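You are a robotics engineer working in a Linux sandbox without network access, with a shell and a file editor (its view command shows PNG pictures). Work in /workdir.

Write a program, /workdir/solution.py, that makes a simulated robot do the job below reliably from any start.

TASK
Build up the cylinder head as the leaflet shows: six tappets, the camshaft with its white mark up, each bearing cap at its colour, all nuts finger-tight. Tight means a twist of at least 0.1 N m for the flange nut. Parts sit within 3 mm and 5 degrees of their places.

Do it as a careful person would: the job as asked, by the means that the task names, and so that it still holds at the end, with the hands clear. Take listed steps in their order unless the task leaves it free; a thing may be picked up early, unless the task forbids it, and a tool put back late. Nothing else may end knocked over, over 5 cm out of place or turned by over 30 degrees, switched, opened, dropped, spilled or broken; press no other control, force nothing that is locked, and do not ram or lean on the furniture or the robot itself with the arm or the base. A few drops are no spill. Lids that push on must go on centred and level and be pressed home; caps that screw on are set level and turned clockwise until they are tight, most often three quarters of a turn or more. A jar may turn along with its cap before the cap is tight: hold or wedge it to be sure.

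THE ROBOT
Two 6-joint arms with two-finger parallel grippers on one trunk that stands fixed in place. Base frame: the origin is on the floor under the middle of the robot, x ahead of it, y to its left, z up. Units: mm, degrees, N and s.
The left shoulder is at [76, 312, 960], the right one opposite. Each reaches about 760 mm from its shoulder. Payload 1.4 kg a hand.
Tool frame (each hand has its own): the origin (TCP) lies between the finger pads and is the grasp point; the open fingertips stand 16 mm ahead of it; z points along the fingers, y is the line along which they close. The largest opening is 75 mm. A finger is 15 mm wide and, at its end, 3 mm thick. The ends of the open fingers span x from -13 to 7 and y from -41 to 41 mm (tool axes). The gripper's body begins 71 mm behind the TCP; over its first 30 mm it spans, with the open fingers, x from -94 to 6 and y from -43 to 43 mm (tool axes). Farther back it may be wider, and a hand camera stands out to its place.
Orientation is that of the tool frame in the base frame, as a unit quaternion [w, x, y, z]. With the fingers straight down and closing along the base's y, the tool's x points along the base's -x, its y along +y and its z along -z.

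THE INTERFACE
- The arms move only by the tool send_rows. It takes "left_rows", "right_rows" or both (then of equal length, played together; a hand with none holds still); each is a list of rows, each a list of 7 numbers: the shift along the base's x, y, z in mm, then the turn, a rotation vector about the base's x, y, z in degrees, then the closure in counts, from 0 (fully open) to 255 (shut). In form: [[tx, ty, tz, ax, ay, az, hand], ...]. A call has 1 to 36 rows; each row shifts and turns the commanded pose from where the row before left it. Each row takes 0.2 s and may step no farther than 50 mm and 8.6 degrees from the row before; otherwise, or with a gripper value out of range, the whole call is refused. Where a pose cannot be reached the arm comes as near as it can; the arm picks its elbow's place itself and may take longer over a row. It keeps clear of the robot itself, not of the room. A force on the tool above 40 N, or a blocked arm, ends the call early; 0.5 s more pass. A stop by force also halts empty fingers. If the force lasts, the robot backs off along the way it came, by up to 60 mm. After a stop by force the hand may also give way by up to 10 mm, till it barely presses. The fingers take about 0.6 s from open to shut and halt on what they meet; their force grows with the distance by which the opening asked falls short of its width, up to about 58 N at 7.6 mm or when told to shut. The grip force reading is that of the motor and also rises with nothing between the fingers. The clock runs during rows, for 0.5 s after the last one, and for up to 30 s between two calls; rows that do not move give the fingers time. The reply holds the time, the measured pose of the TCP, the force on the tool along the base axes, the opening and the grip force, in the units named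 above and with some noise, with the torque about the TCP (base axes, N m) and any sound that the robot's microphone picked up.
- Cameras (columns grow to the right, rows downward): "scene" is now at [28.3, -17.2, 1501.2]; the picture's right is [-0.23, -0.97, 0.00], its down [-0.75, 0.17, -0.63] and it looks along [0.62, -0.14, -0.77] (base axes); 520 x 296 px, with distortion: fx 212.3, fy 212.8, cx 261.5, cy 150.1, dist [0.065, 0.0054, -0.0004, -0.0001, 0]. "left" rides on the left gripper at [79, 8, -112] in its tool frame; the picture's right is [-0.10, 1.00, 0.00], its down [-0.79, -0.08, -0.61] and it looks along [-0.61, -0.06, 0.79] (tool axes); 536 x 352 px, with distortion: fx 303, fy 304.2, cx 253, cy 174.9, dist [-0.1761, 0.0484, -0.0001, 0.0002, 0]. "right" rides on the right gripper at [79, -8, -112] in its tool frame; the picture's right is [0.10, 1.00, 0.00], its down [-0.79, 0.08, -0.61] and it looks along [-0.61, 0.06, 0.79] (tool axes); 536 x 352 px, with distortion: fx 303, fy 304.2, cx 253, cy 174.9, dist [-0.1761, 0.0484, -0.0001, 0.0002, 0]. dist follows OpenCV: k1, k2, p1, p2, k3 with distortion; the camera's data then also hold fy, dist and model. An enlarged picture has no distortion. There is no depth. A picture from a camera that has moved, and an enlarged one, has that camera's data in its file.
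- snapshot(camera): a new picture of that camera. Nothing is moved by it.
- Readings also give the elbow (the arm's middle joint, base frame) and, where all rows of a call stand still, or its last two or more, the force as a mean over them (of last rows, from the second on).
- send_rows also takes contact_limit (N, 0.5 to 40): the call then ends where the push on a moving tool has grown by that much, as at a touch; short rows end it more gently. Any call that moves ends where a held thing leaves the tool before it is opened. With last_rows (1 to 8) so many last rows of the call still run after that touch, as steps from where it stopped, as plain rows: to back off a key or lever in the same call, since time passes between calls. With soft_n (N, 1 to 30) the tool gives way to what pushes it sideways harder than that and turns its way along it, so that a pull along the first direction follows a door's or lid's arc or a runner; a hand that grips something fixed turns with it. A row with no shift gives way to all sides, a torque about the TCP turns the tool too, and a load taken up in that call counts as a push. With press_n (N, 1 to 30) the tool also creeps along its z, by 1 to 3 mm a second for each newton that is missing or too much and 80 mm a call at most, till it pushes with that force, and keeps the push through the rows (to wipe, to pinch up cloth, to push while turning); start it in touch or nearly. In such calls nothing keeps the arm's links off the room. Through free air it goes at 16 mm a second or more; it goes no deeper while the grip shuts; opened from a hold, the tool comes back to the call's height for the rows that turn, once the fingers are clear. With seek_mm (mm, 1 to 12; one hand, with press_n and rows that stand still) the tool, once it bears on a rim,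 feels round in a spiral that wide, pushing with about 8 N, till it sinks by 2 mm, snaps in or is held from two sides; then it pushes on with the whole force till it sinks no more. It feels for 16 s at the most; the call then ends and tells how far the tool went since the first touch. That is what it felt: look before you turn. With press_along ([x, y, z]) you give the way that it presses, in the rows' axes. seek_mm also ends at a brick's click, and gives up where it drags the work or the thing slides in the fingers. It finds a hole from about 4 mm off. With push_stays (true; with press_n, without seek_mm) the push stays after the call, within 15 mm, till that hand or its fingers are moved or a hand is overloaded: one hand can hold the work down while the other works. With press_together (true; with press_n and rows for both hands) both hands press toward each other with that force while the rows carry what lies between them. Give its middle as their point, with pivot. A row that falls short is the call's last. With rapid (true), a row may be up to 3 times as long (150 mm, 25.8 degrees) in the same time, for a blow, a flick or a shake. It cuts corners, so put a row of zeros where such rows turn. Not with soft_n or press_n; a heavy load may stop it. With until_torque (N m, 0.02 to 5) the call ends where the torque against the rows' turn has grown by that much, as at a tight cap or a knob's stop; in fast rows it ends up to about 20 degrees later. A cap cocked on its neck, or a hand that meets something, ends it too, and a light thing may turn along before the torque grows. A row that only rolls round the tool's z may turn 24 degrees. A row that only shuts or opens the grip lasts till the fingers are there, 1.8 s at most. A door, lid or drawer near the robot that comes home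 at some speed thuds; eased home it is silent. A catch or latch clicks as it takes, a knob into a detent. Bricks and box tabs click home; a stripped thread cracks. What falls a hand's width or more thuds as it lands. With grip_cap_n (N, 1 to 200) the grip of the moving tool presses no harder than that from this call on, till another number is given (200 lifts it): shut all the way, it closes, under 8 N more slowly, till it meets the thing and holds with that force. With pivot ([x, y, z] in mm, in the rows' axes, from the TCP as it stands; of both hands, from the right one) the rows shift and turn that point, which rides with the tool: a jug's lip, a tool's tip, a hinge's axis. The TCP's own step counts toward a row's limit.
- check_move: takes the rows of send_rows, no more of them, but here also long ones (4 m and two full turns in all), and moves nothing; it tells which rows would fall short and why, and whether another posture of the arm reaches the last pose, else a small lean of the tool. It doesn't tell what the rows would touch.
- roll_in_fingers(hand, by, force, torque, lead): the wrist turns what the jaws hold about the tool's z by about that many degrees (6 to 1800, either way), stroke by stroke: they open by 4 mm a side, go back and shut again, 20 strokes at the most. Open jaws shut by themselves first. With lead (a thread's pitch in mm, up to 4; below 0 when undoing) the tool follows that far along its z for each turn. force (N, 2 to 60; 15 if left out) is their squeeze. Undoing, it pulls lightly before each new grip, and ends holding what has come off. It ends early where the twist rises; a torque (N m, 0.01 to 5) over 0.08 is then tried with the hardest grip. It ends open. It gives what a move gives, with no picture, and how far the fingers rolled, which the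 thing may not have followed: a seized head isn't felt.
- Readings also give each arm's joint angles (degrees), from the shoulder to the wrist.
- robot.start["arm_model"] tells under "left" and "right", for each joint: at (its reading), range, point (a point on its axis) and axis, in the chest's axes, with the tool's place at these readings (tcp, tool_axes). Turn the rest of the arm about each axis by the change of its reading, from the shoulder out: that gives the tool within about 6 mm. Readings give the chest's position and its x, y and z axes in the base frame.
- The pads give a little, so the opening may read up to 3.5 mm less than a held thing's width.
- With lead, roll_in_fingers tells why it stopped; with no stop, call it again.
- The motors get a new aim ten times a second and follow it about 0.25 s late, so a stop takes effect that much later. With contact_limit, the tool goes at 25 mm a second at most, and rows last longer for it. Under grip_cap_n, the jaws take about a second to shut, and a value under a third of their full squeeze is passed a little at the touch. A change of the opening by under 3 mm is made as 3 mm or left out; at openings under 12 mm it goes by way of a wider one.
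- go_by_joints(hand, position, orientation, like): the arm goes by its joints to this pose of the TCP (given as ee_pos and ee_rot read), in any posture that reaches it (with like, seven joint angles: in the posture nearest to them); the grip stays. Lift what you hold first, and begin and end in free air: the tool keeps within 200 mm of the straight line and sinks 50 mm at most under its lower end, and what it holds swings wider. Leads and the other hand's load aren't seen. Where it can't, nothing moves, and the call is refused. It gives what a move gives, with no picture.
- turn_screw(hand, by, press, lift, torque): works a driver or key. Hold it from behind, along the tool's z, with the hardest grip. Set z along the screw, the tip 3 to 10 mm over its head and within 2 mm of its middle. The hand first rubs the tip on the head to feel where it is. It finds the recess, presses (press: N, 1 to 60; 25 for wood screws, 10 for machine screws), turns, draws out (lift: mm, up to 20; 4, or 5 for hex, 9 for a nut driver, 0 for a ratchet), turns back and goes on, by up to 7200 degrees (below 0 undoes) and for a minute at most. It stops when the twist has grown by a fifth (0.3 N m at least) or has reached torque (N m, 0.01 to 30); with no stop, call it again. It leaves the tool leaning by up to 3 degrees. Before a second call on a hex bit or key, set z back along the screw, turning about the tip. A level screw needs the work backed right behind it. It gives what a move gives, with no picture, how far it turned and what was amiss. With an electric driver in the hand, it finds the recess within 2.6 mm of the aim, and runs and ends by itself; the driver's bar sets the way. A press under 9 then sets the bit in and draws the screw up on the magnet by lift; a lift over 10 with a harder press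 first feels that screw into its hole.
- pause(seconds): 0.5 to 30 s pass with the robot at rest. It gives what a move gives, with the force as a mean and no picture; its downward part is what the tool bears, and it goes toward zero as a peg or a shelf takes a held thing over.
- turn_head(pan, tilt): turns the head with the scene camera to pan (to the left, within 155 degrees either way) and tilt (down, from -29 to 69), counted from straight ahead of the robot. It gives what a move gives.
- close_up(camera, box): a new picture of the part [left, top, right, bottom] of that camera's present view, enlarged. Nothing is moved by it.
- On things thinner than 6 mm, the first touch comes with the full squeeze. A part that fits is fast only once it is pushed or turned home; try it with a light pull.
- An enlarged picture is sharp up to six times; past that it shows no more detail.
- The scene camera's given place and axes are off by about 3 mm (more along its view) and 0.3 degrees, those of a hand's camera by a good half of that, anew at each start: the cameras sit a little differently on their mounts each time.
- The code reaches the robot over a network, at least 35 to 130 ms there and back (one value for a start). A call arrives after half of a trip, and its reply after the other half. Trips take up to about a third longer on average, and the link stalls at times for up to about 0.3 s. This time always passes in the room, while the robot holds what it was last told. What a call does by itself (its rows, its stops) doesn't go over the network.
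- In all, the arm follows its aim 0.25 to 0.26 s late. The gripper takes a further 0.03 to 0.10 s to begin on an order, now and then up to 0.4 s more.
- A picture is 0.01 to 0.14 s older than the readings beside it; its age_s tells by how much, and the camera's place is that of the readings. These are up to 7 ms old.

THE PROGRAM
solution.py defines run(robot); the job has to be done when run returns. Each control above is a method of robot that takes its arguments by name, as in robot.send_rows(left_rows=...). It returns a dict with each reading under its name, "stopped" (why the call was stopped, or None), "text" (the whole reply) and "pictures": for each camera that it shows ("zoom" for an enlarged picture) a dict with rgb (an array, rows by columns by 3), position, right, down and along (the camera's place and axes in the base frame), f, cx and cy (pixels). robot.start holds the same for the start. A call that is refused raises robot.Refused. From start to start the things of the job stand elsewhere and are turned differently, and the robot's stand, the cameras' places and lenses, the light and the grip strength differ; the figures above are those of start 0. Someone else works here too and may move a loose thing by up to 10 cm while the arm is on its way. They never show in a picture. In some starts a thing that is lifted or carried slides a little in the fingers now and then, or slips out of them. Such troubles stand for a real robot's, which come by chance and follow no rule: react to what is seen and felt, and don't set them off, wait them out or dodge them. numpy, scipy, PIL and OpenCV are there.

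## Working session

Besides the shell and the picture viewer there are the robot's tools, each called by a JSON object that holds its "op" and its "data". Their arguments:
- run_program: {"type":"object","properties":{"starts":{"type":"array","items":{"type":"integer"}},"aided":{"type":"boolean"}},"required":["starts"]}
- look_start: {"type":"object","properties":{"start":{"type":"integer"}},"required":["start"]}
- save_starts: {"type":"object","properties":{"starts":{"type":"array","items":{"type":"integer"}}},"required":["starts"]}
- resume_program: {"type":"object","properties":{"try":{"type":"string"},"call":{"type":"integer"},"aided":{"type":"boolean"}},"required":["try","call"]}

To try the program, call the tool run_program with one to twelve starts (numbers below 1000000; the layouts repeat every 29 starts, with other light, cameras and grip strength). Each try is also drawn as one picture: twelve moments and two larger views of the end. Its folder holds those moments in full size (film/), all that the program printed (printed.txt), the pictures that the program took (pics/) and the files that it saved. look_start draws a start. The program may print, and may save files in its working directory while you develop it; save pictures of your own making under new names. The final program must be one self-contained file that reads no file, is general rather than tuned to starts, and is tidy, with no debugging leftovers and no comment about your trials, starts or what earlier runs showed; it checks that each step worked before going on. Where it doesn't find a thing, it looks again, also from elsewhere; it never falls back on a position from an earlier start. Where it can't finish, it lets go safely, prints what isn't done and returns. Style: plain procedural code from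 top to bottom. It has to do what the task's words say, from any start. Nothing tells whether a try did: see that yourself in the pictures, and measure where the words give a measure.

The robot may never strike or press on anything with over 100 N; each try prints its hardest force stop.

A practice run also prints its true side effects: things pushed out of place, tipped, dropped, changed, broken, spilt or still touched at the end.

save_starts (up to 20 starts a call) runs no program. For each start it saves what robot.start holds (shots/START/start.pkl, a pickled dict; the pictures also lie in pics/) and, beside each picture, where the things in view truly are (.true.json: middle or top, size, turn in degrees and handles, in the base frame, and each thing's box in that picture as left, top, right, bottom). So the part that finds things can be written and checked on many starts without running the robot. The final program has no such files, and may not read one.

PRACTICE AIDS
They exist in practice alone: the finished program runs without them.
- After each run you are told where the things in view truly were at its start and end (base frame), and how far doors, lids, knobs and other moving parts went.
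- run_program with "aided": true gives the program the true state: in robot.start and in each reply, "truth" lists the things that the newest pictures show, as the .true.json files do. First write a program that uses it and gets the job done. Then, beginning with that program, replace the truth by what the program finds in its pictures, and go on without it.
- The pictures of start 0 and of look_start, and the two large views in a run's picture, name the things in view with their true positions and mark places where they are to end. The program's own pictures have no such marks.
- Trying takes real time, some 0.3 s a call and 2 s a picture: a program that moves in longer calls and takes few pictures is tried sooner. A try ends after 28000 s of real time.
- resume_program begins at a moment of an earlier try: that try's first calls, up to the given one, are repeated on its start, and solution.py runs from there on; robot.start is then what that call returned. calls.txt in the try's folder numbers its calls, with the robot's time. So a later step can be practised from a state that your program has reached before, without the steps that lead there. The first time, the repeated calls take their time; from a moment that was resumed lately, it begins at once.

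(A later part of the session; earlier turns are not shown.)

```bash
cd /workdir && wc -l src/*.py && cat mk.sh && cat src/1_kin.py src/2_move.py
```

```text
  187 src/1_kin.py
  181 src/2_move.py
  201 src/3_see.py
  185 src/4_models.py
   81 src/5_survey.py
  148 src/5b_parts.py
  220 src/6_plan.py
  181 src/7_handle.py
   80 src/8_nuts.py
  137 src/9_job.py
 1601 total
#!/bin/bash
# mk.sh [experiment.py]: builds lib.py (dev import) and solution.py
cd /workdir; cat src/[0-9]*.py > lib.py
if [ -n "$1" ]; then cat lib.py hooks.py $1 > solution.py; else cp lib.py solution.py; fi
python3 -c "import solution"
"""Builds up the cylinder head: six tappets, the camshaft, three bearing caps, six nuts.

Places are given in the head's frame: origin in the middle of its deck, z up, y toward
the red bearing. A pose is a 4x4 matrix. Units are mm and degrees.
"""
import itertools

import cv2
import numpy as np
from scipy.spatial.transform import Rotation

HANDS = {'left': 1, 'right': -1}
TABLE = -88.0
LOW = np.array([-148, -88, 22, -88, 2, -118.0])
HIGH = np.array([173, 118, 175, 88, 178, 118.0])
OPEN = 75.0

world = {}
arms = {hand: {} for hand in HANDS}


class Trouble(Exception):
    """A step did not work out."""


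# ---------------------------------------------------------------- poses

def shift(x, y=None, z=None):
    T = np.eye(4)
    T[:3, 3] = x if y is None else (x, y, z)
    return T


def spin(axis, degrees):
    """Turn about a coordinate axis; an array of angles gives an array of poses."""
    a = np.radians(degrees)
    i, j = (axis + 1) % 3, (axis + 2) % 3
    T = np.zeros(np.shape(a) + (4, 4))
    T[..., axis, axis] = T[..., 3, 3] = 1
    T[..., i, i] = T[..., j, j] = np.cos(a)
    T[..., j, i] = np.sin(a)
    T[..., i, j] = -np.sin(a)
    return T


def pose(six):
    """Pose from a shift and a rotation vector."""
    T = shift(six[:3])
    T[:3, :3] = cv2.Rodrigues(np.radians(np.array(six[3:], float)))[0]
    return T


def six(T):
    """Shift and rotation vector of a pose."""
    return np.r_[T[:3, 3], Rotation.from_matrix(T[:3, :3]).as_rotvec(degrees=True)]


def step_between(A, B):
    """Shift and turn from pose A to pose B, along the outer frame's axes."""
    return np.r_[B[:3, 3] - A[:3, 3], six(B @ inv(A))[3:]]


def inv(T):
    return np.linalg.inv(T)


def apply(T, points):
    return np.asarray(points, float) @ np.swapaxes(T[..., :3, :3], -1, -2) + (
        T[..., None, :3, 3] if np.ndim(points) > 1 else T[..., :3, 3])


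def heading(T):
    return np.degrees(np.arctan2(T[1, 0], T[0, 0]))


def wrap(degrees, period=360):
    return (degrees + period / 2) % period - period / 2


def reach(azimuth, tilt):
    """Tool orientation: fingers down, then tilted toward the azimuth; they close level."""
    return spin(2, azimuth) @ spin(1, 180 - np.asarray(tilt, float))


# ---------------------------------------------------------------- kinematics

def frames(hand, q):
    """Poses of the six joints and the tool in the base frame."""
    s, q = HANDS[hand], np.asarray(q, float)
    chain = (((60, 300 * s, 960), 2, -s * q[..., 0]), ((20, 0, 0), 1, q[..., 1]),
             ((0, 0, 264), 1, q[..., 2]), ((-60, 0, 245), 1, q[..., 3]),
             ((0, 0, 74), 0, s * (90 - q[..., 4])), ((0, 0, 35.3), 2, -s * q[..., 5]))
    T, out = np.eye(4), []
    for offset, axis, angle in chain:
        T = T @ shift(offset) @ spin(axis, angle)
        out.append(T)
    return np.stack(out + [T @ shift(44, 0, 131)], -3)


def forward(hand, q):
    return frames(hand, q)[..., 6, :, :]


def inverse(hand, T):
    """Joint angles for tool poses in the base frame; NaN where the arm is too short."""
    s = HANDS[hand]
    wrist = apply(T, (-44, 0, -166.3)) - (60, 300 * s, 960)
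    yaw = np.degrees(np.arctan2(wrist[..., 1], wrist[..., 0]))
    M = spin(2, -yaw) @ T
    pitch = np.arctan2(M[..., 0, 2], M[..., 2, 2]) % (2 * np.pi)
    r = np.hypot(wrist[..., 0], wrist[..., 1]) - 20 - 74 * np.sin(pitch)
    z = wrist[..., 2] - 74 * np.cos(pitch)
    upper, fore, crank = 264, np.hypot(60, 245), np.arctan2(60, 245)
    with np.errstate(invalid='ignore'):
        bend = np.arccos((r * r + z * z - upper ** 2 - fore ** 2) / (2 * upper * fore))
    shoulder = np.arctan2(r, z) - np.arctan2(fore * np.sin(bend), upper + fore * np.cos(bend))
    return np.degrees(np.stack([
        -s * np.radians(yaw), shoulder, bend + crank, pitch - shoulder - bend - crank,
        np.pi / 2 + s * np.arcsin(np.clip(M[..., 1, 2], -1, 1)),
        -s * np.arctan2(M[..., 1, 0], M[..., 1, 1])], -1))


def joint_axes(hand, F):
    s = HANDS[hand]
    return np.stack([sign * F[..., j, :3, axis] for j, (axis, sign) in
                     enumerate(((2, -s), (1, 1), (1, 1), (1, 1), (0, -s), (2, -s)))], -2)


def jacobian(hand, q, point=(0, 0, 0)):
    """Shift of a point of the tool, and the tool's turn, per degree of each joint."""
    F = frames(hand, q)
    axes = joint_axes(hand, F)
    return np.vstack([np.radians(np.cross(axes, apply(F[6], point) - F[:6, :3, 3]).T), axes.T])


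def gravity_torques(hand, q, load):
    """Rough torque (N m) of the arm's weight and a load (kg) on each joint."""
    F = frames(hand, q)
    at = F[..., :3, 3]
    masses = (((at[..., 1, :] + at[..., 2, :]) / 2, 1.2, 1), ((at[..., 2, :] + at[..., 3, :]) / 2, 1.0, 2),
              (at[..., 4, :], 0.5, 3), (apply(F[..., 6, :, :], (-40, 0, -110)), 1.0, 5), (at[..., 6, :], load, 5))
    moment = sum(np.cross(centre[..., None, :] - at[..., :6, :], (0, 0, -0.00981 * kg))
                 * (np.arange(6) <= last)[:, None] for centre, kg, last in masses)
    return (moment * joint_axes(hand, F)).sum(-1)


# ---------------------------------------------------------------- where the hand truly is
# The motors' readings are off. Each arm has a vector of errors, which every sight of
# the head refines: joint offsets, joint give per N m, the base's place, the camera's
# mount, and small joint offsets that hold only near the present posture.

ERROR_MEAN = np.r_[np.zeros(6), 0, 0.1, 0.16, 0.5, 0.5, 0.5, np.zeros(18)]
ERROR_SPREAD = np.r_[[2.0] * 6, 0.01, 0.05, 0.08, 0.25, 0.3, 0.3, [4] * 3, [0.4] * 3,
                     [0.4] * 3, [0.25] * 3, 0.06, 0.06, 0.08, 0.1, 0.1, 0.1]
LOCAL = slice(24, 30)


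def joint_errors(hand, q, errors):
    return errors[:6] + errors[LOCAL] + errors[6:12] * gravity_torques(hand, q, arms[hand]['load'])


def base_pose(errors):
    return world['base'] @ shift(0, 0, 960) @ pose(errors[12:18]) @ shift(0, 0, -960)


def tool_pose(hand, q=None, errors=None):
    """True pose of the tool for these motor angles (the present ones if left out)."""
    q = arms[hand]['q'] if q is None else q
    errors = arms[hand]['errors'] if errors is None else errors
    return base_pose(errors) @ forward(hand, q + joint_errors(hand, q, errors))


def camera_pose(hand, errors=None):
    errors = arms[hand]['errors'] if errors is None else errors
    return tool_pose(hand, None, errors) @ pose(errors[18:24]) @ arms[hand]['mount']


def joints_for(hand, T):
    """Motor angles that truly bring the tool to the pose (or poses) T."""
    errors = arms[hand]['errors']
    q = inverse(hand, inv(base_pose(errors)) @ T)
    return q - joint_errors(hand, q - joint_errors(hand, q, errors), errors)


def joint_room(q):
    """Degrees to the nearest joint limit; negative where there is no such posture."""
    return np.nan_to_num(np.minimum(q - LOW, HIGH - q).min(-1), nan=-99)


# ---------------------------------------------------------------- moving
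# Each joint is a spring that sticks until its command leads it by a degree or so. All
# moves are therefore made in joint angles, with that lead added, and only then turned
# into rows. The smallest steps are made by short kicks, or by a shaking that dies away.

STIFFNESS = np.array([1.4, 1.4, 1.4, 0.175, 0.175, 0.175])
LEAD = np.array([0.3, 1.45, 0.6, 0.7, 0.65, 0.5])
KICK = np.array([0.75, 2.2, 1.2, 1.1, 1.2, 0.8])
SHAKEN = np.array([True, False, False, False, True, True])
BACKLASH = np.array([0.15, 0, 0, 0, 0.12, 0.1])
HEAVY = 0.3


def read_pose(reply, hand):
    T = shift(reply[hand + '_ee_pos'])
    T[:3, :3] = Rotation.from_quat(np.roll(reply[hand + '_ee_rot'], -1)).as_matrix()
    return T


def note(reply):
    """Takes in a reply's readings. The tool's pose refines the coarser joint angles."""
    for hand, arm in arms.items():
        if hand + '_ee_pos' not in reply:
            continue
        q = np.delete(reply[hand + '_joint angles'], 2)
        weight = np.array([1 / 0.08] * 3 + [1 / 0.06] * 3)
        A = np.vstack([jacobian(hand, q) * weight[:, None], np.eye(6) / 0.03])
        miss = step_between(forward(hand, q), read_pose(reply, hand)) * weight
        q = arm['read'] = q + np.linalg.lstsq(A, np.r_[miss, np.zeros(6)], rcond=None)[0]
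        q = np.clip(arm.get('q', q), q - BACKLASH, q + BACKLASH)
        keep = np.ones(30)
        keep[LOCAL] = np.exp(-np.abs(q - arm.get('q', q)).sum() / 12)
        arm['errors'] = arm['errors'] * keep
        arm['doubt'] = arm['doubt'] * np.outer(keep, keep) + np.diag((1 - keep ** 2) * ERROR_SPREAD ** 2)
        arm.update(q=q, gap=reply[hand + '_finger_gap'], force=np.array(reply[hand + '_wrist_force']))
    return reply


def hold(hand, part):
    arms[hand].update(part=part, load=KINDS[part['kind']]['kg'] if part else 0)


def rows_for(hand, start, commands):
    """Rows that take the commanded posture through (joint angles, opening) pairs."""
    rows = []
    for q, gap in commands:
        probe = forward(hand, np.linspace(start, q, 6))
        steps = np.array([step_between(a, b) for a, b in zip(probe, probe[1:])])
        longest = 5 * max(np.linalg.norm(steps[:, :3], axis=1).max() / 45, np.linalg.norm(steps[:, 3:], axis=1).max() / 8)
        poses = forward(hand, np.linspace(start, q, int(longest) + 2))
        closure = int(round(np.clip(255 * (1 - gap / OPEN), 0, 255)))
        rows += [[*map(float, step_between(a, b)), closure] for a, b in zip(poses, poses[1:])]
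        start = q
    return rows


def send(hand, commands, **options):
    """Runs the commands, and makes sure that they ran out and that nothing was lost."""
    arm = arms[hand]
    rows = rows_for(hand, arm['aim'], commands)
    arm['aim'], arm['asked'] = commands[-1]
    for first in range(0, len(rows), 36):
        reply = note(world['robot'].send_rows(**{hand + '_rows': rows[first:first + 36]}, **options))
        stop = reply['stopped'] or 'out of reach' * ('out of reach' in reply['text'])
        if stop:
            arm['aim'] = arm['read']
        part = arm['part']
        if part and ('left the tool' in stop or arm['gap'] < 0.6 * KINDS[part['kind']]['width']):
            hold(hand, None)
            raise Trouble('the %s has slipped out' % part['name'])
        if stop:
            raise Trouble('the %s arm did not get there: %s' % (hand, stop))


def lead_for(hand, q, force, point):
    """The lead with which the joints exert a force (N) at a point of the tool."""
    return np.degrees(jacobian(hand, q, point)[:3].T @ force) / 1000 / STIFFNESS


def resting(hand, q):
    """The command that holds a posture with no joint about to slip."""
    arm = arms[hand]
    return q + arm['lead'].mean(0) + lead_for(hand, q, (0, 0, 9.81 * arm['load']), arm['load_at'])


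def follow(hand, path, gap=None, free=True, rest=1, regrip=None, **options):
    """Follows a path of motor angles; in free air it also learns each joint's lead.

    The fingers go to `regrip` before the arm starts, or to `gap` while it moves."""
    arm = arms[hand]
    if (joint_room(np.array(path)) < 1).any():
        raise Trouble('the %s arm cannot reach that far' % hand)
    ways = np.diff([arm['q']] + list(path), axis=0)
    commands = [resting(hand, q) + np.clip(way / 0.05, -1, 1) * (arm['lead'][1] - arm['lead'][0]) / 2 for q, way in zip(path, ways)]
    gap = next(value for value in (regrip, gap, arm['asked']) if value is not None)
    commands += commands[-1:] * rest
    if arm['load'] > HEAVY:
        commands += [commands[-1], resting(hand, path[-1])]
    send(hand, [(q, gap) for q in [arm['aim']] * (regrip is not None) + commands], **options)
    for j in np.flatnonzero(np.abs(ways[-3:].sum(0)) > 1.5) if free else ():
        arm['lead'][int(ways[-1, j] > 0), j] += np.clip(0.3 * (path[-1][j] - arm['q'][j]), -0.25, 0.25)
    usual = np.array([-LEAD, LEAD])
    arm['lead'] = np.clip(arm['lead'], usual - 0.9 * LEAD, usual + 0.9 * LEAD)


def straight(start, end, stride):
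    """Poses along the straight way to `end`, at most `stride` mm apart."""
    step = step_between(start, end)
    n = int(max(np.linalg.norm(step[:3]), 6 * np.linalg.norm(step[3:])) / stride) + 1
    return np.array([shift(start[:3, 3]) @ pose(step * k / n) @ shift(-start[:3, 3]) @ start for k in range(1, n + 1)])


def line(hand, T, stride=20, **options):
    """Moves the tool along a straight line to the pose T."""
    follow(hand, list(joints_for(hand, straight(tool_pose(hand), T, stride))), **options)


def nudge(hand, change):
    """Turns the joints by small angles, and learns from how far they went."""
    arm = arms[hand]
    goal, way, side = arm['q'] + change, np.sign(change), (change > 0).astype(int)
    shaken = (change != 0) & SHAKEN
    kicked = (change != 0) & ~SHAKEN & (np.abs(change) < 0.7)
    commands = np.tile(resting(hand, goal - change * kicked), (17 if shaken.any() else 5, 1))
    commands[:4] += ~kicked * ~shaken * way * (arm['lead'][1] - arm['lead'][0]) / 2
    commands[0] += kicked * way * (arm['kick'][side, range(6)] + np.abs(change) / 0.42)
    for k, size in enumerate(np.linspace(1.8, 0.8, len(commands) - 1)):
        commands[k] += shaken * KICK * size * np.cos(np.radians(90 * k + np.array((0, 0, 0, 0, 0, 90))))
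    send(hand, [(command, arm['asked']) for command in commands])
    arm['q'] = np.where(shaken, arm['read'], arm['q'])
    arm['lead'] += (0.6 * shaken + 0.8 * (change == 0) * ~SHAKEN) * np.clip(goal - arm['q'], -0.4, 0.4)
    for j in np.flatnonzero(kicked):
        short = way[j] * (goal - arm['q'])[j]
        arm['kick'][side[j], j] = np.clip(arm['kick'][side[j], j] + 1.4 * short, 0.4 * KICK[j], 2 * KICK[j])


def miss_at(hand, T, point, glide):
    """What a point of the tool lacks to its place in pose T, and how the joints mend that.

    With `glide`, the height apart, it is what would be lacking after the shoulder alone
    had brought the point down."""
    miss = step_between(tool_pose(hand) @ shift(point), T @ shift(point))
    J = np.kron(np.eye(2), world['base'][:3, :3]) @ jacobian(hand, arms[hand]['q'], point)
    slide = np.eye(6) - glide * np.outer(J[:, 1] / J[2, 1] * (1, 1, 0, 1, 1, 1), (0, 0, 1, 0, 0, 0))
    return slide @ miss, slide @ J


def settle(hand, T, slack, point=(0, 0, 0), hover=0, tries=8):
    """Nudges as few joints as will do till the tool is at pose T, or hovers that high over it.

    `slack` is what is allowed along each axis and about each. Returns the miss in slacks."""
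    jitter = np.array([0.07, 0.25, 0.5, 0.1, 0.07, 0.12])
    slack = np.array(slack, float)
    for attempt in range(tries + 1):
        miss, J = miss_at(hand, T, point, hover > 0)
        miss, J = (miss + (0, 0, hover, 0, 0, 0)) / slack, J / slack[:, None]
        if np.linalg.norm(miss) < 1 or attempt == tries:
            return np.linalg.norm(miss)
        options = []
        for used in np.array(list(itertools.product((False, True), repeat=6)))[1:]:
            change = np.zeros(6)
            change[used] = np.linalg.lstsq(J[:, used], miss, rcond=None)[0]
            cost = ((J @ change - miss) ** 2).sum() + ((J * used * (jitter + 0.1 * np.abs(change))) ** 2).sum()
            options.append((cost, change))
        nudge(hand, min(options, key=lambda option: option[0])[1])


def go_by_joints(hand, q):
    """A move after which the commanded posture is known exactly."""
    T = forward(hand, q)
    note(world['robot'].go_by_joints(hand=hand, position=T[:3, 3].tolist(), like=np.insert(q, 2, 0).tolist(),
                                     orientation=np.roll(Rotation.from_matrix(T[:3, :3]).as_quat(), 1).tolist()))
    arms[hand]['aim'] = q


def set_fingers(hand, gap, force=None):
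    options = {} if force is None else {'grip_cap_n': force}
    send(hand, [(arms[hand]['aim'], gap)], **options)
    return arms[hand]['gap']
```

```bash
cd /workdir && cat src/3_see.py src/4_models.py
```

```text
# ---------------------------------------------------------------- pictures

def camera_in_base(picture):
    u, _, v = np.linalg.svd(np.stack([picture['right'], picture['down'], picture['along']], 1))
    T = shift(picture['position'])
    T[:3, :3] = u @ v
    return T


def pixels(view, points):
    """Image places of points given in the camera's frame."""
    return points[..., :2] / np.maximum(points[..., 2:], 1) * view['f'] + view['centre']


def project(view, points):
    return pixels(view, apply(inv(view['pose']), points))


def blot(view, points):
    """Bars the part of a view that the hull of these points covers."""
    hull = cv2.convexHull(np.clip(project(view, points), -9000, 9000).astype(np.int32))
    cv2.fillConvexPoly(view['barred'], hull, 1)


def take(camera, around=None, width=None):
    """An enlarged view, `width` mm wide, round a point; the whole view if none is given."""
    lens = world['lenses'][camera]
    rows, columns = lens['rgb'].shape[:2]
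    box = [0, 0, columns, rows]
    if around is not None:
        at = apply(inv(world['scene'] if camera == 'scene' else camera_pose(camera)), around)
        u, v = at[:2] / at[2] * np.polyval([lens['dist'][1], lens['dist'][0], 1], min(1, (at[:2] ** 2).sum() / at[2] ** 2))
        half = np.clip(width / 2 * lens['f'] / at[2], columns / 12, columns / 2) * np.array([1, rows / columns])
        middle = np.clip((lens['cx'] + lens['f'] * u, lens['cy'] + lens['f'] * v), half, (columns, rows) - half)
        box = [int(round(edge)) for edge in (*(middle - half), *(middle + half))]
    picture = note(world['robot'].close_up(camera=camera, box=box))['pictures']['zoom']
    rgb = np.asarray(picture['rgb'], np.float32) / 255
    view = dict(camera=camera, f=picture['f'], centre=np.array([picture['cx'], picture['cy']]),
                rgb=rgb, smooth=cv2.GaussianBlur(np.sqrt(rgb), (0, 0), 0.7), barred=np.zeros(rgb.shape[:2], np.uint8))
    if camera == 'scene':
        view['pose'] = world['scene'] = world['base'] @ camera_in_base(picture)
        return view
    view.update(pose=camera_pose(camera), tool=tool_pose(camera), gap=arms[camera]['gap'])
    for side, (a, b) in itertools.product((-1, 1), zip(FINGER, FINGER[1:])):
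        blot(view, apply(view['tool'], [(x, side * (view['gap'] / 2 + y), z) for z, back, front, thick in (a, b)
                                        for x in (back - 1, front + 1) for y in (-0.7, thick + 1)]))
    blot(view, apply(view['tool'], list(itertools.product((-80, 10), (-65, 65), (-54, -100)))))
    return view


# ---------------------------------------------------------------- fitting outlines
# A model is a function that gives, for an eye at some place in the thing's own frame,
# the points of the edges in sight and the direction of the edge at each.

def segment(a, b, n):
    a, b = np.array(a, float), np.array(b, float)
    return np.c_[a + (np.arange(n)[:, None] + 0.7) / (n + 0.4) * (b - a), np.tile((b - a) / np.linalg.norm(b - a), (n, 1))]


def polyline(corners, spacing):
    return np.vstack([segment(a, b, max(1, round(np.linalg.norm(np.subtract(a, b)) / spacing)))
                      for a, b in zip(corners, corners[1:])])


def rectangle(a, b, spacing):
    """The rectangle with these opposite corners, square to an axis."""
    axis = np.flatnonzero(np.not_equal(a, b))[0]
    c, d = list(a), list(b)
    c[axis], d[axis] = b[axis], a[axis]
    return polyline([a, c, b, d, a], spacing)


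def arc(centre, radius, n, middle=0, span=360):
    a = np.radians(middle + span * ((np.arange(n) + 0.5) / n - 0.5))
    return np.c_[centre + radius * np.c_[np.cos(a), np.sin(a), 0 * a], -np.sin(a), np.cos(a), 0 * a]


def bearing(eye, centre=(0, 0)):
    return np.degrees(np.arctan2(eye[1] - centre[1], eye[0] - centre[0]))


def flanks(centre, radius, low, high, eye, n):
    """The two outlines of an upright cylinder."""
    off = np.degrees(np.arccos(min(1, radius / np.hypot(*(eye[:2] - centre)))))
    feet = arc((*centre, 0), radius, 2, bearing(eye, centre), 4 * off)[:, :3]
    return np.vstack([segment(foot + (0, 0, low), foot + (0, 0, high), n) for foot in feet])


def moved(T, edges):
    return np.c_[apply(T, edges[:, :3]), edges[:, 3:] @ T[:3, :3].T]


def in_sight(edges, eye, boxes):
    """Leaves out the points that lie behind boxes, each given by two opposite corners."""
    boxes, points = np.array(boxes, float), edges[:, None, :3]
    ray = eye - points
    ray = np.where(np.abs(ray) < 1e-6, 1e-6, ray) / np.linalg.norm(ray, axis=2, keepdims=True)
    a = (np.minimum(boxes[:, :3], boxes[:, 3:]) + 0.3 - points) / ray
    b = (np.maximum(boxes[:, :3], boxes[:, 3:]) - 0.3 - points) / ray
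    enter, leave = np.minimum(a, b).max(2), np.maximum(a, b).min(2)
    return edges[~((leave > np.maximum(enter, 0) + 0.5) & (leave > 2.5)).any(1)]


def outline_in(view, model, T):
    """A model's points that a view shows, with their image places and edge normals."""
    to_camera = inv(view['pose']) @ T
    edges = model(inv(to_camera)[:3, 3])
    seen = moved(to_camera, edges)
    uv = pixels(view, seen[:, :3])
    along = pixels(view, seen[:, :3] + 0.1 * seen[:, 3:]) - uv
    length = np.linalg.norm(along, axis=1)
    size = np.array(view['barred'].shape[::-1])
    ok = (seen[:, 2] > 20) & (uv > 4).all(1) & (uv < size - 5).all(1) & (length * seen[:, 2] > 0.012 * view['f'])
    ok[ok] = view['barred'][uv[ok, 1].astype(int), uv[ok, 0].astype(int)] == 0
    return edges[ok, :3], uv[ok], along[ok, ::-1] * (-1, 1) / length[ok, None]


def sample(image, uv):
    uv = uv.astype(np.float32)
    return cv2.remap(image, uv[..., 0], uv[..., 1], cv2.INTER_LINEAR, borderMode=cv2.BORDER_REPLICATE)


def edges_near(view, uv, normal, reach_px):
    """The four strongest edges across each point: their offsets and how much each counts."""
    offsets = np.arange(-reach_px - 1, reach_px + 1.01, 0.5)
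    across = uv[:, None] + offsets[:, None] * normal[:, None]
    profile = sum(sample(view['smooth'], across + k * normal[:, None, ::-1] * (1, -1)) for k in (-1.5, 0, 1.5)) / 3
    slope = np.linalg.norm(profile[:, 2:] - profile[:, :-2], axis=2)
    a, b, c = slope[:, :-2], slope[:, 1:-1], slope[:, 2:]
    strength = np.where((b >= c) & (b > a) & (b > 0.01), b, 0)
    offsets = offsets[2:-2] + 0.25 * (a - c) / np.minimum(a - 2 * b + c, -1e-9)
    best = np.argsort(-strength, 1)[:, :4]
    strength = np.take_along_axis(strength, best, 1)
    return (np.where(strength > 0, np.take_along_axis(offsets, best, 1), 0),
            strength / (strength + 0.03) * np.sqrt(strength / (strength[:, :1] + 1e-9)))


def fit(views, model, start, doubt, T=None, blurs=(3, 1.7, 1), edge_error=0.0):
    """Draws a model onto the edges in the views, from pose T, held to `start` by `doubt`.

    Returns the pose, its covariance and the share of the outline that lies on edges."""
    T = start if T is None else T
    prior, information, support = inv(doubt), inv(doubt), 0.0
    for blur in blurs:
        found = []
        for view in views:
            points, uv, normal = outline_in(view, model, T)
            if len(points) > 3:
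                offsets, worth = edges_near(view, uv, normal, int(2 * blur + 1.5))
                found.append((view, points, normal, (uv * normal).sum(1)[:, None] + offsets, worth))
        if not found:
            return T, doubt, 0.0
        for _ in range(4):
            information, pull, weights = prior, -prior @ six(inv(start) @ T), []
            for view, points, normal, targets, worth in found:
                to_camera = inv(view['pose']) @ T
                seen = apply(to_camera, points)
                misses = targets - (pixels(view, seen) * normal).sum(1)[:, None]
                votes = worth * np.exp(-0.5 * (misses / blur) ** 2)
                miss, weight = misses[np.arange(len(votes)), votes.argmax(1)], votes.max(1)
                slope = np.c_[normal, -(normal * seen[:, :2]).sum(1) / seen[:, 2]] * view['f'] / seen[:, 2:] @ to_camera[:3, :3]
                J = np.c_[slope, np.radians(np.cross(points, slope))]
                sure = weight / (blur ** 2 + (edge_error * view['f'] / seen[:, 2]) ** 2)
                information = information + J.T * sure @ J
                pull = pull + J.T @ (sure * miss)
                weights.append(weight)
            T = T @ pose(np.linalg.solve(information, pull))
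        support = np.concatenate(weights).mean()
    return T, inv(information), support


def likely_places(view, model, T, within, count):
    """Slides a model's outline over a view by up to `within` mm; the best poses."""
    points, uv, normal = outline_in(view, model, T)
    if len(points) < 8:
        return []
    scale = view['f'] / np.median(apply(inv(view['pose']) @ T, points)[:, 2])
    stride = max(1.5, within * scale / 22)
    soft = cv2.GaussianBlur(view['smooth'], (0, 0), 0.7 * stride)
    grid = np.arange(-within * scale, within * scale + stride, stride)
    slides = np.stack(np.meshgrid(grid, grid), -1).reshape(-1, 2)
    thin = slice(None, None, len(points) // 200 + 1)
    at, across = uv[thin, None] + slides, stride * normal[thin, None]
    slope = np.linalg.norm(sample(soft, at + across) - sample(soft, at - across), axis=2)
    score = (slope / (slope + 0.05)).mean(0).reshape(len(grid), -1)
    peaks = np.flatnonzero(score == cv2.dilate(score, np.ones((3, 3))))
    peaks = peaks[np.argsort(-score.flat[peaks])[:count]]
    return [shift(view['pose'][:3, :2] @ slides[k] / scale) @ T for k in peaks]


def find(views, model, start, doubt, within, variants=(np.eye(4),), count=3, blurs=(4, 2.5, 1.5, 1)):
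    """Like fit, but searches first; `variants` are other attitudes to try."""
    tries = [T for variant in variants for T in likely_places(views[0], model, start @ variant, within, count)]
    fits = [fit(views, model, start, doubt, T, blurs) for T in tries]
    return max(fits, key=lambda result: result[2], default=(start, doubt, 0.0))


def spread(*deviations):
    return np.diag(np.array(deviations, float) ** 2)


# ---------------------------------------------------------------- the things' shapes

BEARINGS = {'red': 80, 'yellow': 0, 'blue': -80}
BORES = (100, 60, 20, -20, -60, -100)
STUD_X, STUD_TOP, POST_TOP = 24, 57.25, 25.9
# Sections of a finger: z, back x, front x, thickness.
FINGER = ((15, -5.4, 6, 3), (4, -15.2, 6, 4.1), (-6, -24.1, 6, 5.9), (-14, -31.3, 6, 8.2), (-28, -43.7, 6.5, 13.9),
          (-50, -62, 8, 22), (-70, -80, 8, 26))


def head_model(eye):
    edges, boxes = [], [(-50, -127, -62, 50, 127, -1.5)]
    for y in BEARINGS.values():
        edges += [rectangle((-52.64, y - 9.05, 4.87), (-46, y + 9.05, 4.87), 3),
                  rectangle((-33.33, y - 6.92, 9.27), (-33.33, y + 6.92, 23.43), 2.5)]
        boxes.append((-15, y - 6, 0, 15, y + 6, 16))
        for s in (-1, 1):
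            stud = (s * STUD_X, y)
            edges += [flanks(stud, 3.89, 28, 55, eye, 8),
                      arc((*stud, STUD_TOP), 2.85, 6, bearing(eye, stud) + 180, 160),
                      rectangle((s * 15.2, y - 8.93, POST_TOP), (s * 33, y + 8.93, POST_TOP), 4.3)]
            edges += [segment((s * x, y + side, 2), (s * x, y + side, 25), 4) for x in (15.2, 32.9) for side in (-8.55, 8.55)]
            boxes += [(s * 15, y - 8.8, 0, s * 33, y + 8.8, POST_TOP), (s * STUD_X - 3, y - 3, 0, s * STUD_X + 3, y + 3, 56)]
        port = [arc((0, 9.22 * s, 0), 13, 6, 90 * s, 175) for s in (-1, 1)]
        port += [segment((13 * s, -9.22 * s, 0), (13 * s, 9.22 * s, 0), 5) for s in (-1, 1)]
        port = moved(shift(-55.74, y, -40.1) @ spin(1, 90), np.vstack(port))
        port[:, 0] += 3.45 * ((np.cross(port[:, 3:], (1, 0, 0)) * (eye - port[:, :3])).sum(1) < 0)
        edges.append(port)
    for y in BORES:
        near, steep = bearing(eye, (0, y)), eye[2] > np.hypot(eye[0], eye[1] - y)
        edges += [arc((0, y, 0), 13.18, 16, near + 180, 180),
                  arc((0, y, 0), 13.18, 12, near, 160) if steep else arc((0, y, 1), 14.2, 10, near, 90)]
    plate = rectangle((-69.74, -159.56, -82.3), (69.74, 159.56, -82.3), 13)
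    plate[:, 2] -= 5.7 * ((np.cross(plate[:, 3:], (0, 0, 1)) * (eye - plate[:, :3])).sum(1) > 0)
    for s in (-1, 1):
        edges += [arc((57.9 * s, y, -81.3), 7.81, 10) for y in (-147.8, 147.8)]
        edges += [segment((50.64 * s, y, -60), (50.64 * s, y, -12), 6) for y in (-127.74, 127.74)]
        edges += [segment((-44, 127.9 * s, z), (44, 127.9 * s, z), 10) for z in (0, -62.7)]
        edges.append(rectangle((45.34 * s, -127.9, 4.53), (53.83 * s, 127.9, 4.53), 11))
        boxes.append((45.4 * s, -127.9, -4, 53.7 * s, 127.9, 4.3))
    edges = [in_sight(np.vstack(edges + [plate]), eye, boxes + fitted_boxes())]
    for part in fitted():
        if part['kind'] not in ROUND:
            own = moved(part['pose'], KINDS[part['kind']]['model'](apply(inv(part['pose']), eye)))
            edges.append(in_sight(own[::3], eye, boxes + fitted_boxes(part)))
    return np.vstack(edges)


def fingers_model(eye):
    """The outline of the wide open fingers, in the tool's frame."""
    lines = (((6.37, 2.83, 14), (7, 8.26, -18), 14), ((7, 11.42, -23), (7, 20.64, -45), 8), ((6.37, 2.83, 14.93), (6.37, 0, 14.93), 3),
             ((6.37, 0, 14.93), (-5, 0, 14.93), 6), ((-7.5, 0.1, 12), (-16.5, -0.05, 1), 8))
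    return np.vstack([segment(*((x, s * (OPEN / 2 + y), z) for x, y, z in (a, b)), n) for a, b, n in lines for s in (-1, 1)])


LEAFLET = np.array([(152, 211.5, 263), (0, 211.5, 0), (0, -211.5, 0), (152, -211.5, 263)])


def leaflet_model(eye):
    """The leaning sheet, from the middle of its foot."""
    return polyline([*LEAFLET, LEAFLET[0]], 10)


def tappet_model(eye):
    near = bearing(eye)
    return np.vstack([arc((0, 0, 24), 12.2, 48, near), arc((0, 0, 23.3), 12.95, 12, near, 140),
                      arc((0, 0, 0.8), 12.95, 14, near, 150), flanks((0, 0), 12.95, 2, 12, eye, 6)])


def nut_model(eye):
    """A flange nut, its flats square to x."""
    near = bearing(eye)
    edges = [arc((0, 0, 11), 6.22, 24, near), arc((0, 0, 11), 4.34, 24, near),
             arc((0, 0, 0.28), 8.5, 20, near, 190), arc((0, 0, 1.4), 8.5, 10, near, 120)]
    for turn in range(0, 360, 60):
        if abs(wrap(turn + 30 - near)) < 115:
            edges.append(moved(spin(2, turn + 30), segment((7.55, 0, 3), (7.55, 0, 9.5), 4)))
        if abs(wrap(turn - near)) < 75:
            edges.append(moved(spin(2, turn), segment((6.5, -3.75, 2.6), (6.5, 3.75, 2.6), 4)))
    return np.vstack(edges)


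def cap_model(eye):
    """A bearing cap, its length along x."""
    from_above = eye[2] - 18 > 0.17 * np.hypot(*eye[:2])
    edges = [rectangle((-14.65, -5.26, 18.2), (14.65, 5.26, 18.2), 1.5)] * int(from_above)
    for s in (-1, 1):
        edges.append(moved(shift(0, 6 * s, 0) @ spin(0, 90), arc((0, 0, 0), 11.6, 10, 90, 170)))
        if from_above:
            edges += [arc((STUD_X * s, 0, 18), 4.31, 16), segment((14.9 * s, -7, 18), (14.9 * s, 7, 18), 6)]
        if from_above or s * eye[0] > 0:
            edges += [segment((x * s, -7, z), (x * s, 7, z), 10) for x, z in ((32.8, 18), (33.1, 0.2))]
        edges += [segment((17 * s, y, z), (31 * s, y, z), 6) for y in (-9.1, 9.1) for z in (0.2, 18)]
        for x, y in itertools.product((-7, 7), repeat=2):
            sides = flanks((STUD_X * s + x, y), 2.1, 2, 16, eye, 4 if from_above else 14)
            edges.append(sides[((sides[:, :2] - (STUD_X * s + x, y)) * (x, y) > -1).all(1)])
    return in_sight(np.vstack(edges), eye, [(-33, -9.3, 0, -15, 9.3, 18), (15, -9.3, 0, 33, 9.3, 18), (-15, -6, 0, 15, 6, 18)])


def camshaft_model(eye):
    """The camshaft along y, white mark up. It is drawn standing on end and then laid down."""
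    lying = spin(0, -90)
    eye = apply(inv(lying), eye)
    lobe = np.vstack([arc((0, 0, 0), 14.75, 14, 180, 253), arc((14.6, 0, 0), 6.04, 4, 0, 107),
                      segment((8.8, -11.85, 0), (18.2, -4.85, 0), 4), segment((18.2, 4.85, 0), (8.8, 11.85, 0), 4)])
    tooth = polyline([(23.9, -3.07, 0), (27.4, 0, 0), (23.9, 3.07, 0)], 9)
    teeth = np.vstack([moved(spin(2, 360 / 22 * k - 90), tooth) for k in range(1, 22)])
    discs = [(moved(spin(2, nose), lobe), 14.75, y - 5.55, y + 5.55) for y, nose in zip(BORES, np.repeat((-90, 150, 30), 2))]
    discs += [(arc((0, 0, 0), r, 20), r, a, b) for r, a, b in ((13, 6.6, 9.4), (13, -9.4, -6.6), (16, 133, 149), (11, -122, 140))]
    discs.append((teeth, 24, 136.2, 142))
    edges = [flanks((0, 0), 11, -122, 133, eye, 60), rectangle((-3.55, -28.3, 135.6), (3.55, -28.3, 142.5), 1.7)]
    edges += [segment((x, -28.3, z), (x, -17, z), 5) for x in (-3.55, 3.55) for z in (135.6, 142.5)]
    for rim, _, low, high in discs:
        front = (np.cross(rim[:, 3:], (0, 0, 1)) * (eye - rim[:, :3])).sum(1) > 0
        edges += [moved(shift(0, 0, z), rim[front | (s * (eye[2] - z) > 0)]) for z, s in ((low, -1), (high, 1))]
    edges = in_sight(np.vstack(edges), eye, [(-3.55, -28.3, 135.6, 3.55, -14, 142.5)])
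    for _, radius, low, high in discs:
        at, ray = edges[:, :3], eye - edges[:, :3] + 1e-6
        enter, leave = np.sort(((low + 0.3, high - 0.3) - at[:, 2:]) / ray[:, 2:], 1).clip(0).T
        nearest = np.clip(-(at * ray)[:, :2].sum(1) / (ray[:, :2] ** 2).sum(1), enter, leave)
        edges = edges[(leave == 0) | (np.linalg.norm((at + nearest[:, None] * ray)[:, :2], axis=1) > radius - 0.3)]
    return moved(lying, edges)


# A solid is an upright block with rounded corners: x, y, half length, half width, radius, bottom, top.
HEAD_SOLIDS = [(0, 0, 54, 128, 0, TABLE, 1), (0, 0, 70, 160, 0, TABLE, -76)] + [
    (49.6 * s, 0, 4.3, 128, 0, 0, 4.6) for s in (-1, 1)] + [
    (x * s, y, *shape) for y in BEARINGS.values() for s in (-1, 1) for x, *shape in (
        (STUD_X, 0, 0, 3.9, 0, STUD_TOP), (STUD_X, 8.9, 8.9, 0, 0, POST_TOP), (12, 3, 6, 0, 0, POST_TOP), (4.5, 4.5, 6, 0, 0, 18))]
LEAFLET_SOLIDS = [(100 + 0.29 * z, 0, 100 - 0.29 * z, 213, 0, 0, z + 22) for z in range(0, 263, 22)]
CRADLE_SOLIDS = [(0, 0, 22, 100, 0, 0, 9), (0, 80, 22, 6, 0, 0, 34), (0, -80, 22, 6, 0, 0, 34)]
ROBOT_SOLIDS = [(0, 0, 172, 500, 0, 0, 860), (60, 300, 0, 0, 60, 0, 1000), (60, -300, 0, 0, 60, 0, 1000)]
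# askew: doubt about a found part's turn; width: where it is gripped; opening, squeeze: of the fingers, to take it;
# mouth, seat: its height as it starts into its place, and in it; hover: how far over the mouth it is lined up;
# slack: how well, along and about each axis; sway: how hard it is worked in along x and y.
KINDS = {
    'camshaft': dict(model=camshaft_model, askew=2, width=22, opening=56, squeeze=200, kg=0.8,
                     mouth=33, seat=26, hover=8, slack=(1.5, 0.6, 4, 0.8, 1.5, 1), sway=(0.7, 3.3),
                     solids=[(0, 6, 9, 128, 0, -11, 11), (0, 141, 16, 8, 0, -16, 16)]
                     + [(0, 139, a, 3.5, 0, -b, b) for a, b in ((27.5, 14), (23.5, 23.5), (14, 28.5))]
                     + [(0, y, 12, 1.5, 0, -13, 13) for y in (-8, 8)]
                     + [(x, y, 15, 5.6, 0, -16, top) for y, x, top in zip(BORES, (0, 0, -2, -2, 2, 2), (21, 21, 15, 15, 15, 15))]),
    'cap': dict(model=cap_model, askew=6, width=12, opening=40, squeeze=40, kg=0.04,
                mouth=STUD_TOP, seat=26.3, hover=5, slack=(0.6, 0.6, 3, 2.5, 2.5, 1.2), sway=(1, 1),
                solids=[(0, 0, 15, 6, 0, 0, 18), (24, 0, 9, 9, 0, 0, 18), (-24, 0, 9, 9, 0, 0, 18)]),
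    'tappet': dict(model=tappet_model, askew=0, width=26, opening=48, squeeze=40, kg=0.05,
                   mouth=0, seat=-11.6, hover=5, slack=(0.6, 0.6, 3, 2.5, 2.5, 15), sway=(1, 1),
                   solids=[(0, 0, 0, 0, 13, 0, 24)]),
    'nut': dict(model=nut_model, askew=20, width=13, opening=34, squeeze=40, kg=0.01,
                mouth=STUD_TOP, seat=44.1, hover=5, slack=(0.6, 0.6, 3, 2.5, 2.5, 15), sway=(1, 1),
                solids=[(0, 0, 0, 0, 7, 0, 11), (0, 0, 0, 0, 8.5, 0, 3)]),
}
ROUND = ('tappet', 'nut')


def kind_of(name):
    return name.split()[-1]


def turns_of(kind):
    askew = KINDS[kind]['askew']
    return [spin(2, turn) for turn in ((0, -askew, askew) if askew else (0,))]


def middle(kind, T):
    return apply(T, (0, 20, 0) if kind == 'camshaft' else (0, 0, KINDS[kind]['solids'][0][6] / 2))


def fitted():
    return [part for part in world['parts'] if part['state'] == 'fitted']


def fitted_boxes(without=None):
    """Boxes round the parts that already sit on the head."""
    return [(*(part['pose'][:3, 3] + (x - a - r, y - b - r, bottom)), *(part['pose'][:3, 3] + (x + a + r, y + b + r, top)))
            for part in fitted() if part is not without for x, y, a, b, r, bottom, top in KINDS[part['kind']]['solids']]


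def hulls(kind, margin=0.0):
    """For each solid of a part, points on its outline."""
    return [np.vstack([arc((x + i * a, y + j * b, z), r + margin, 12 if r else 4)[:, :3]
                       for i in (-1, 1) for j in (-1, 1) for z in (bottom - margin, top + margin)])
            for x, y, a, b, r, bottom, top in KINDS[kind]['solids']]
```

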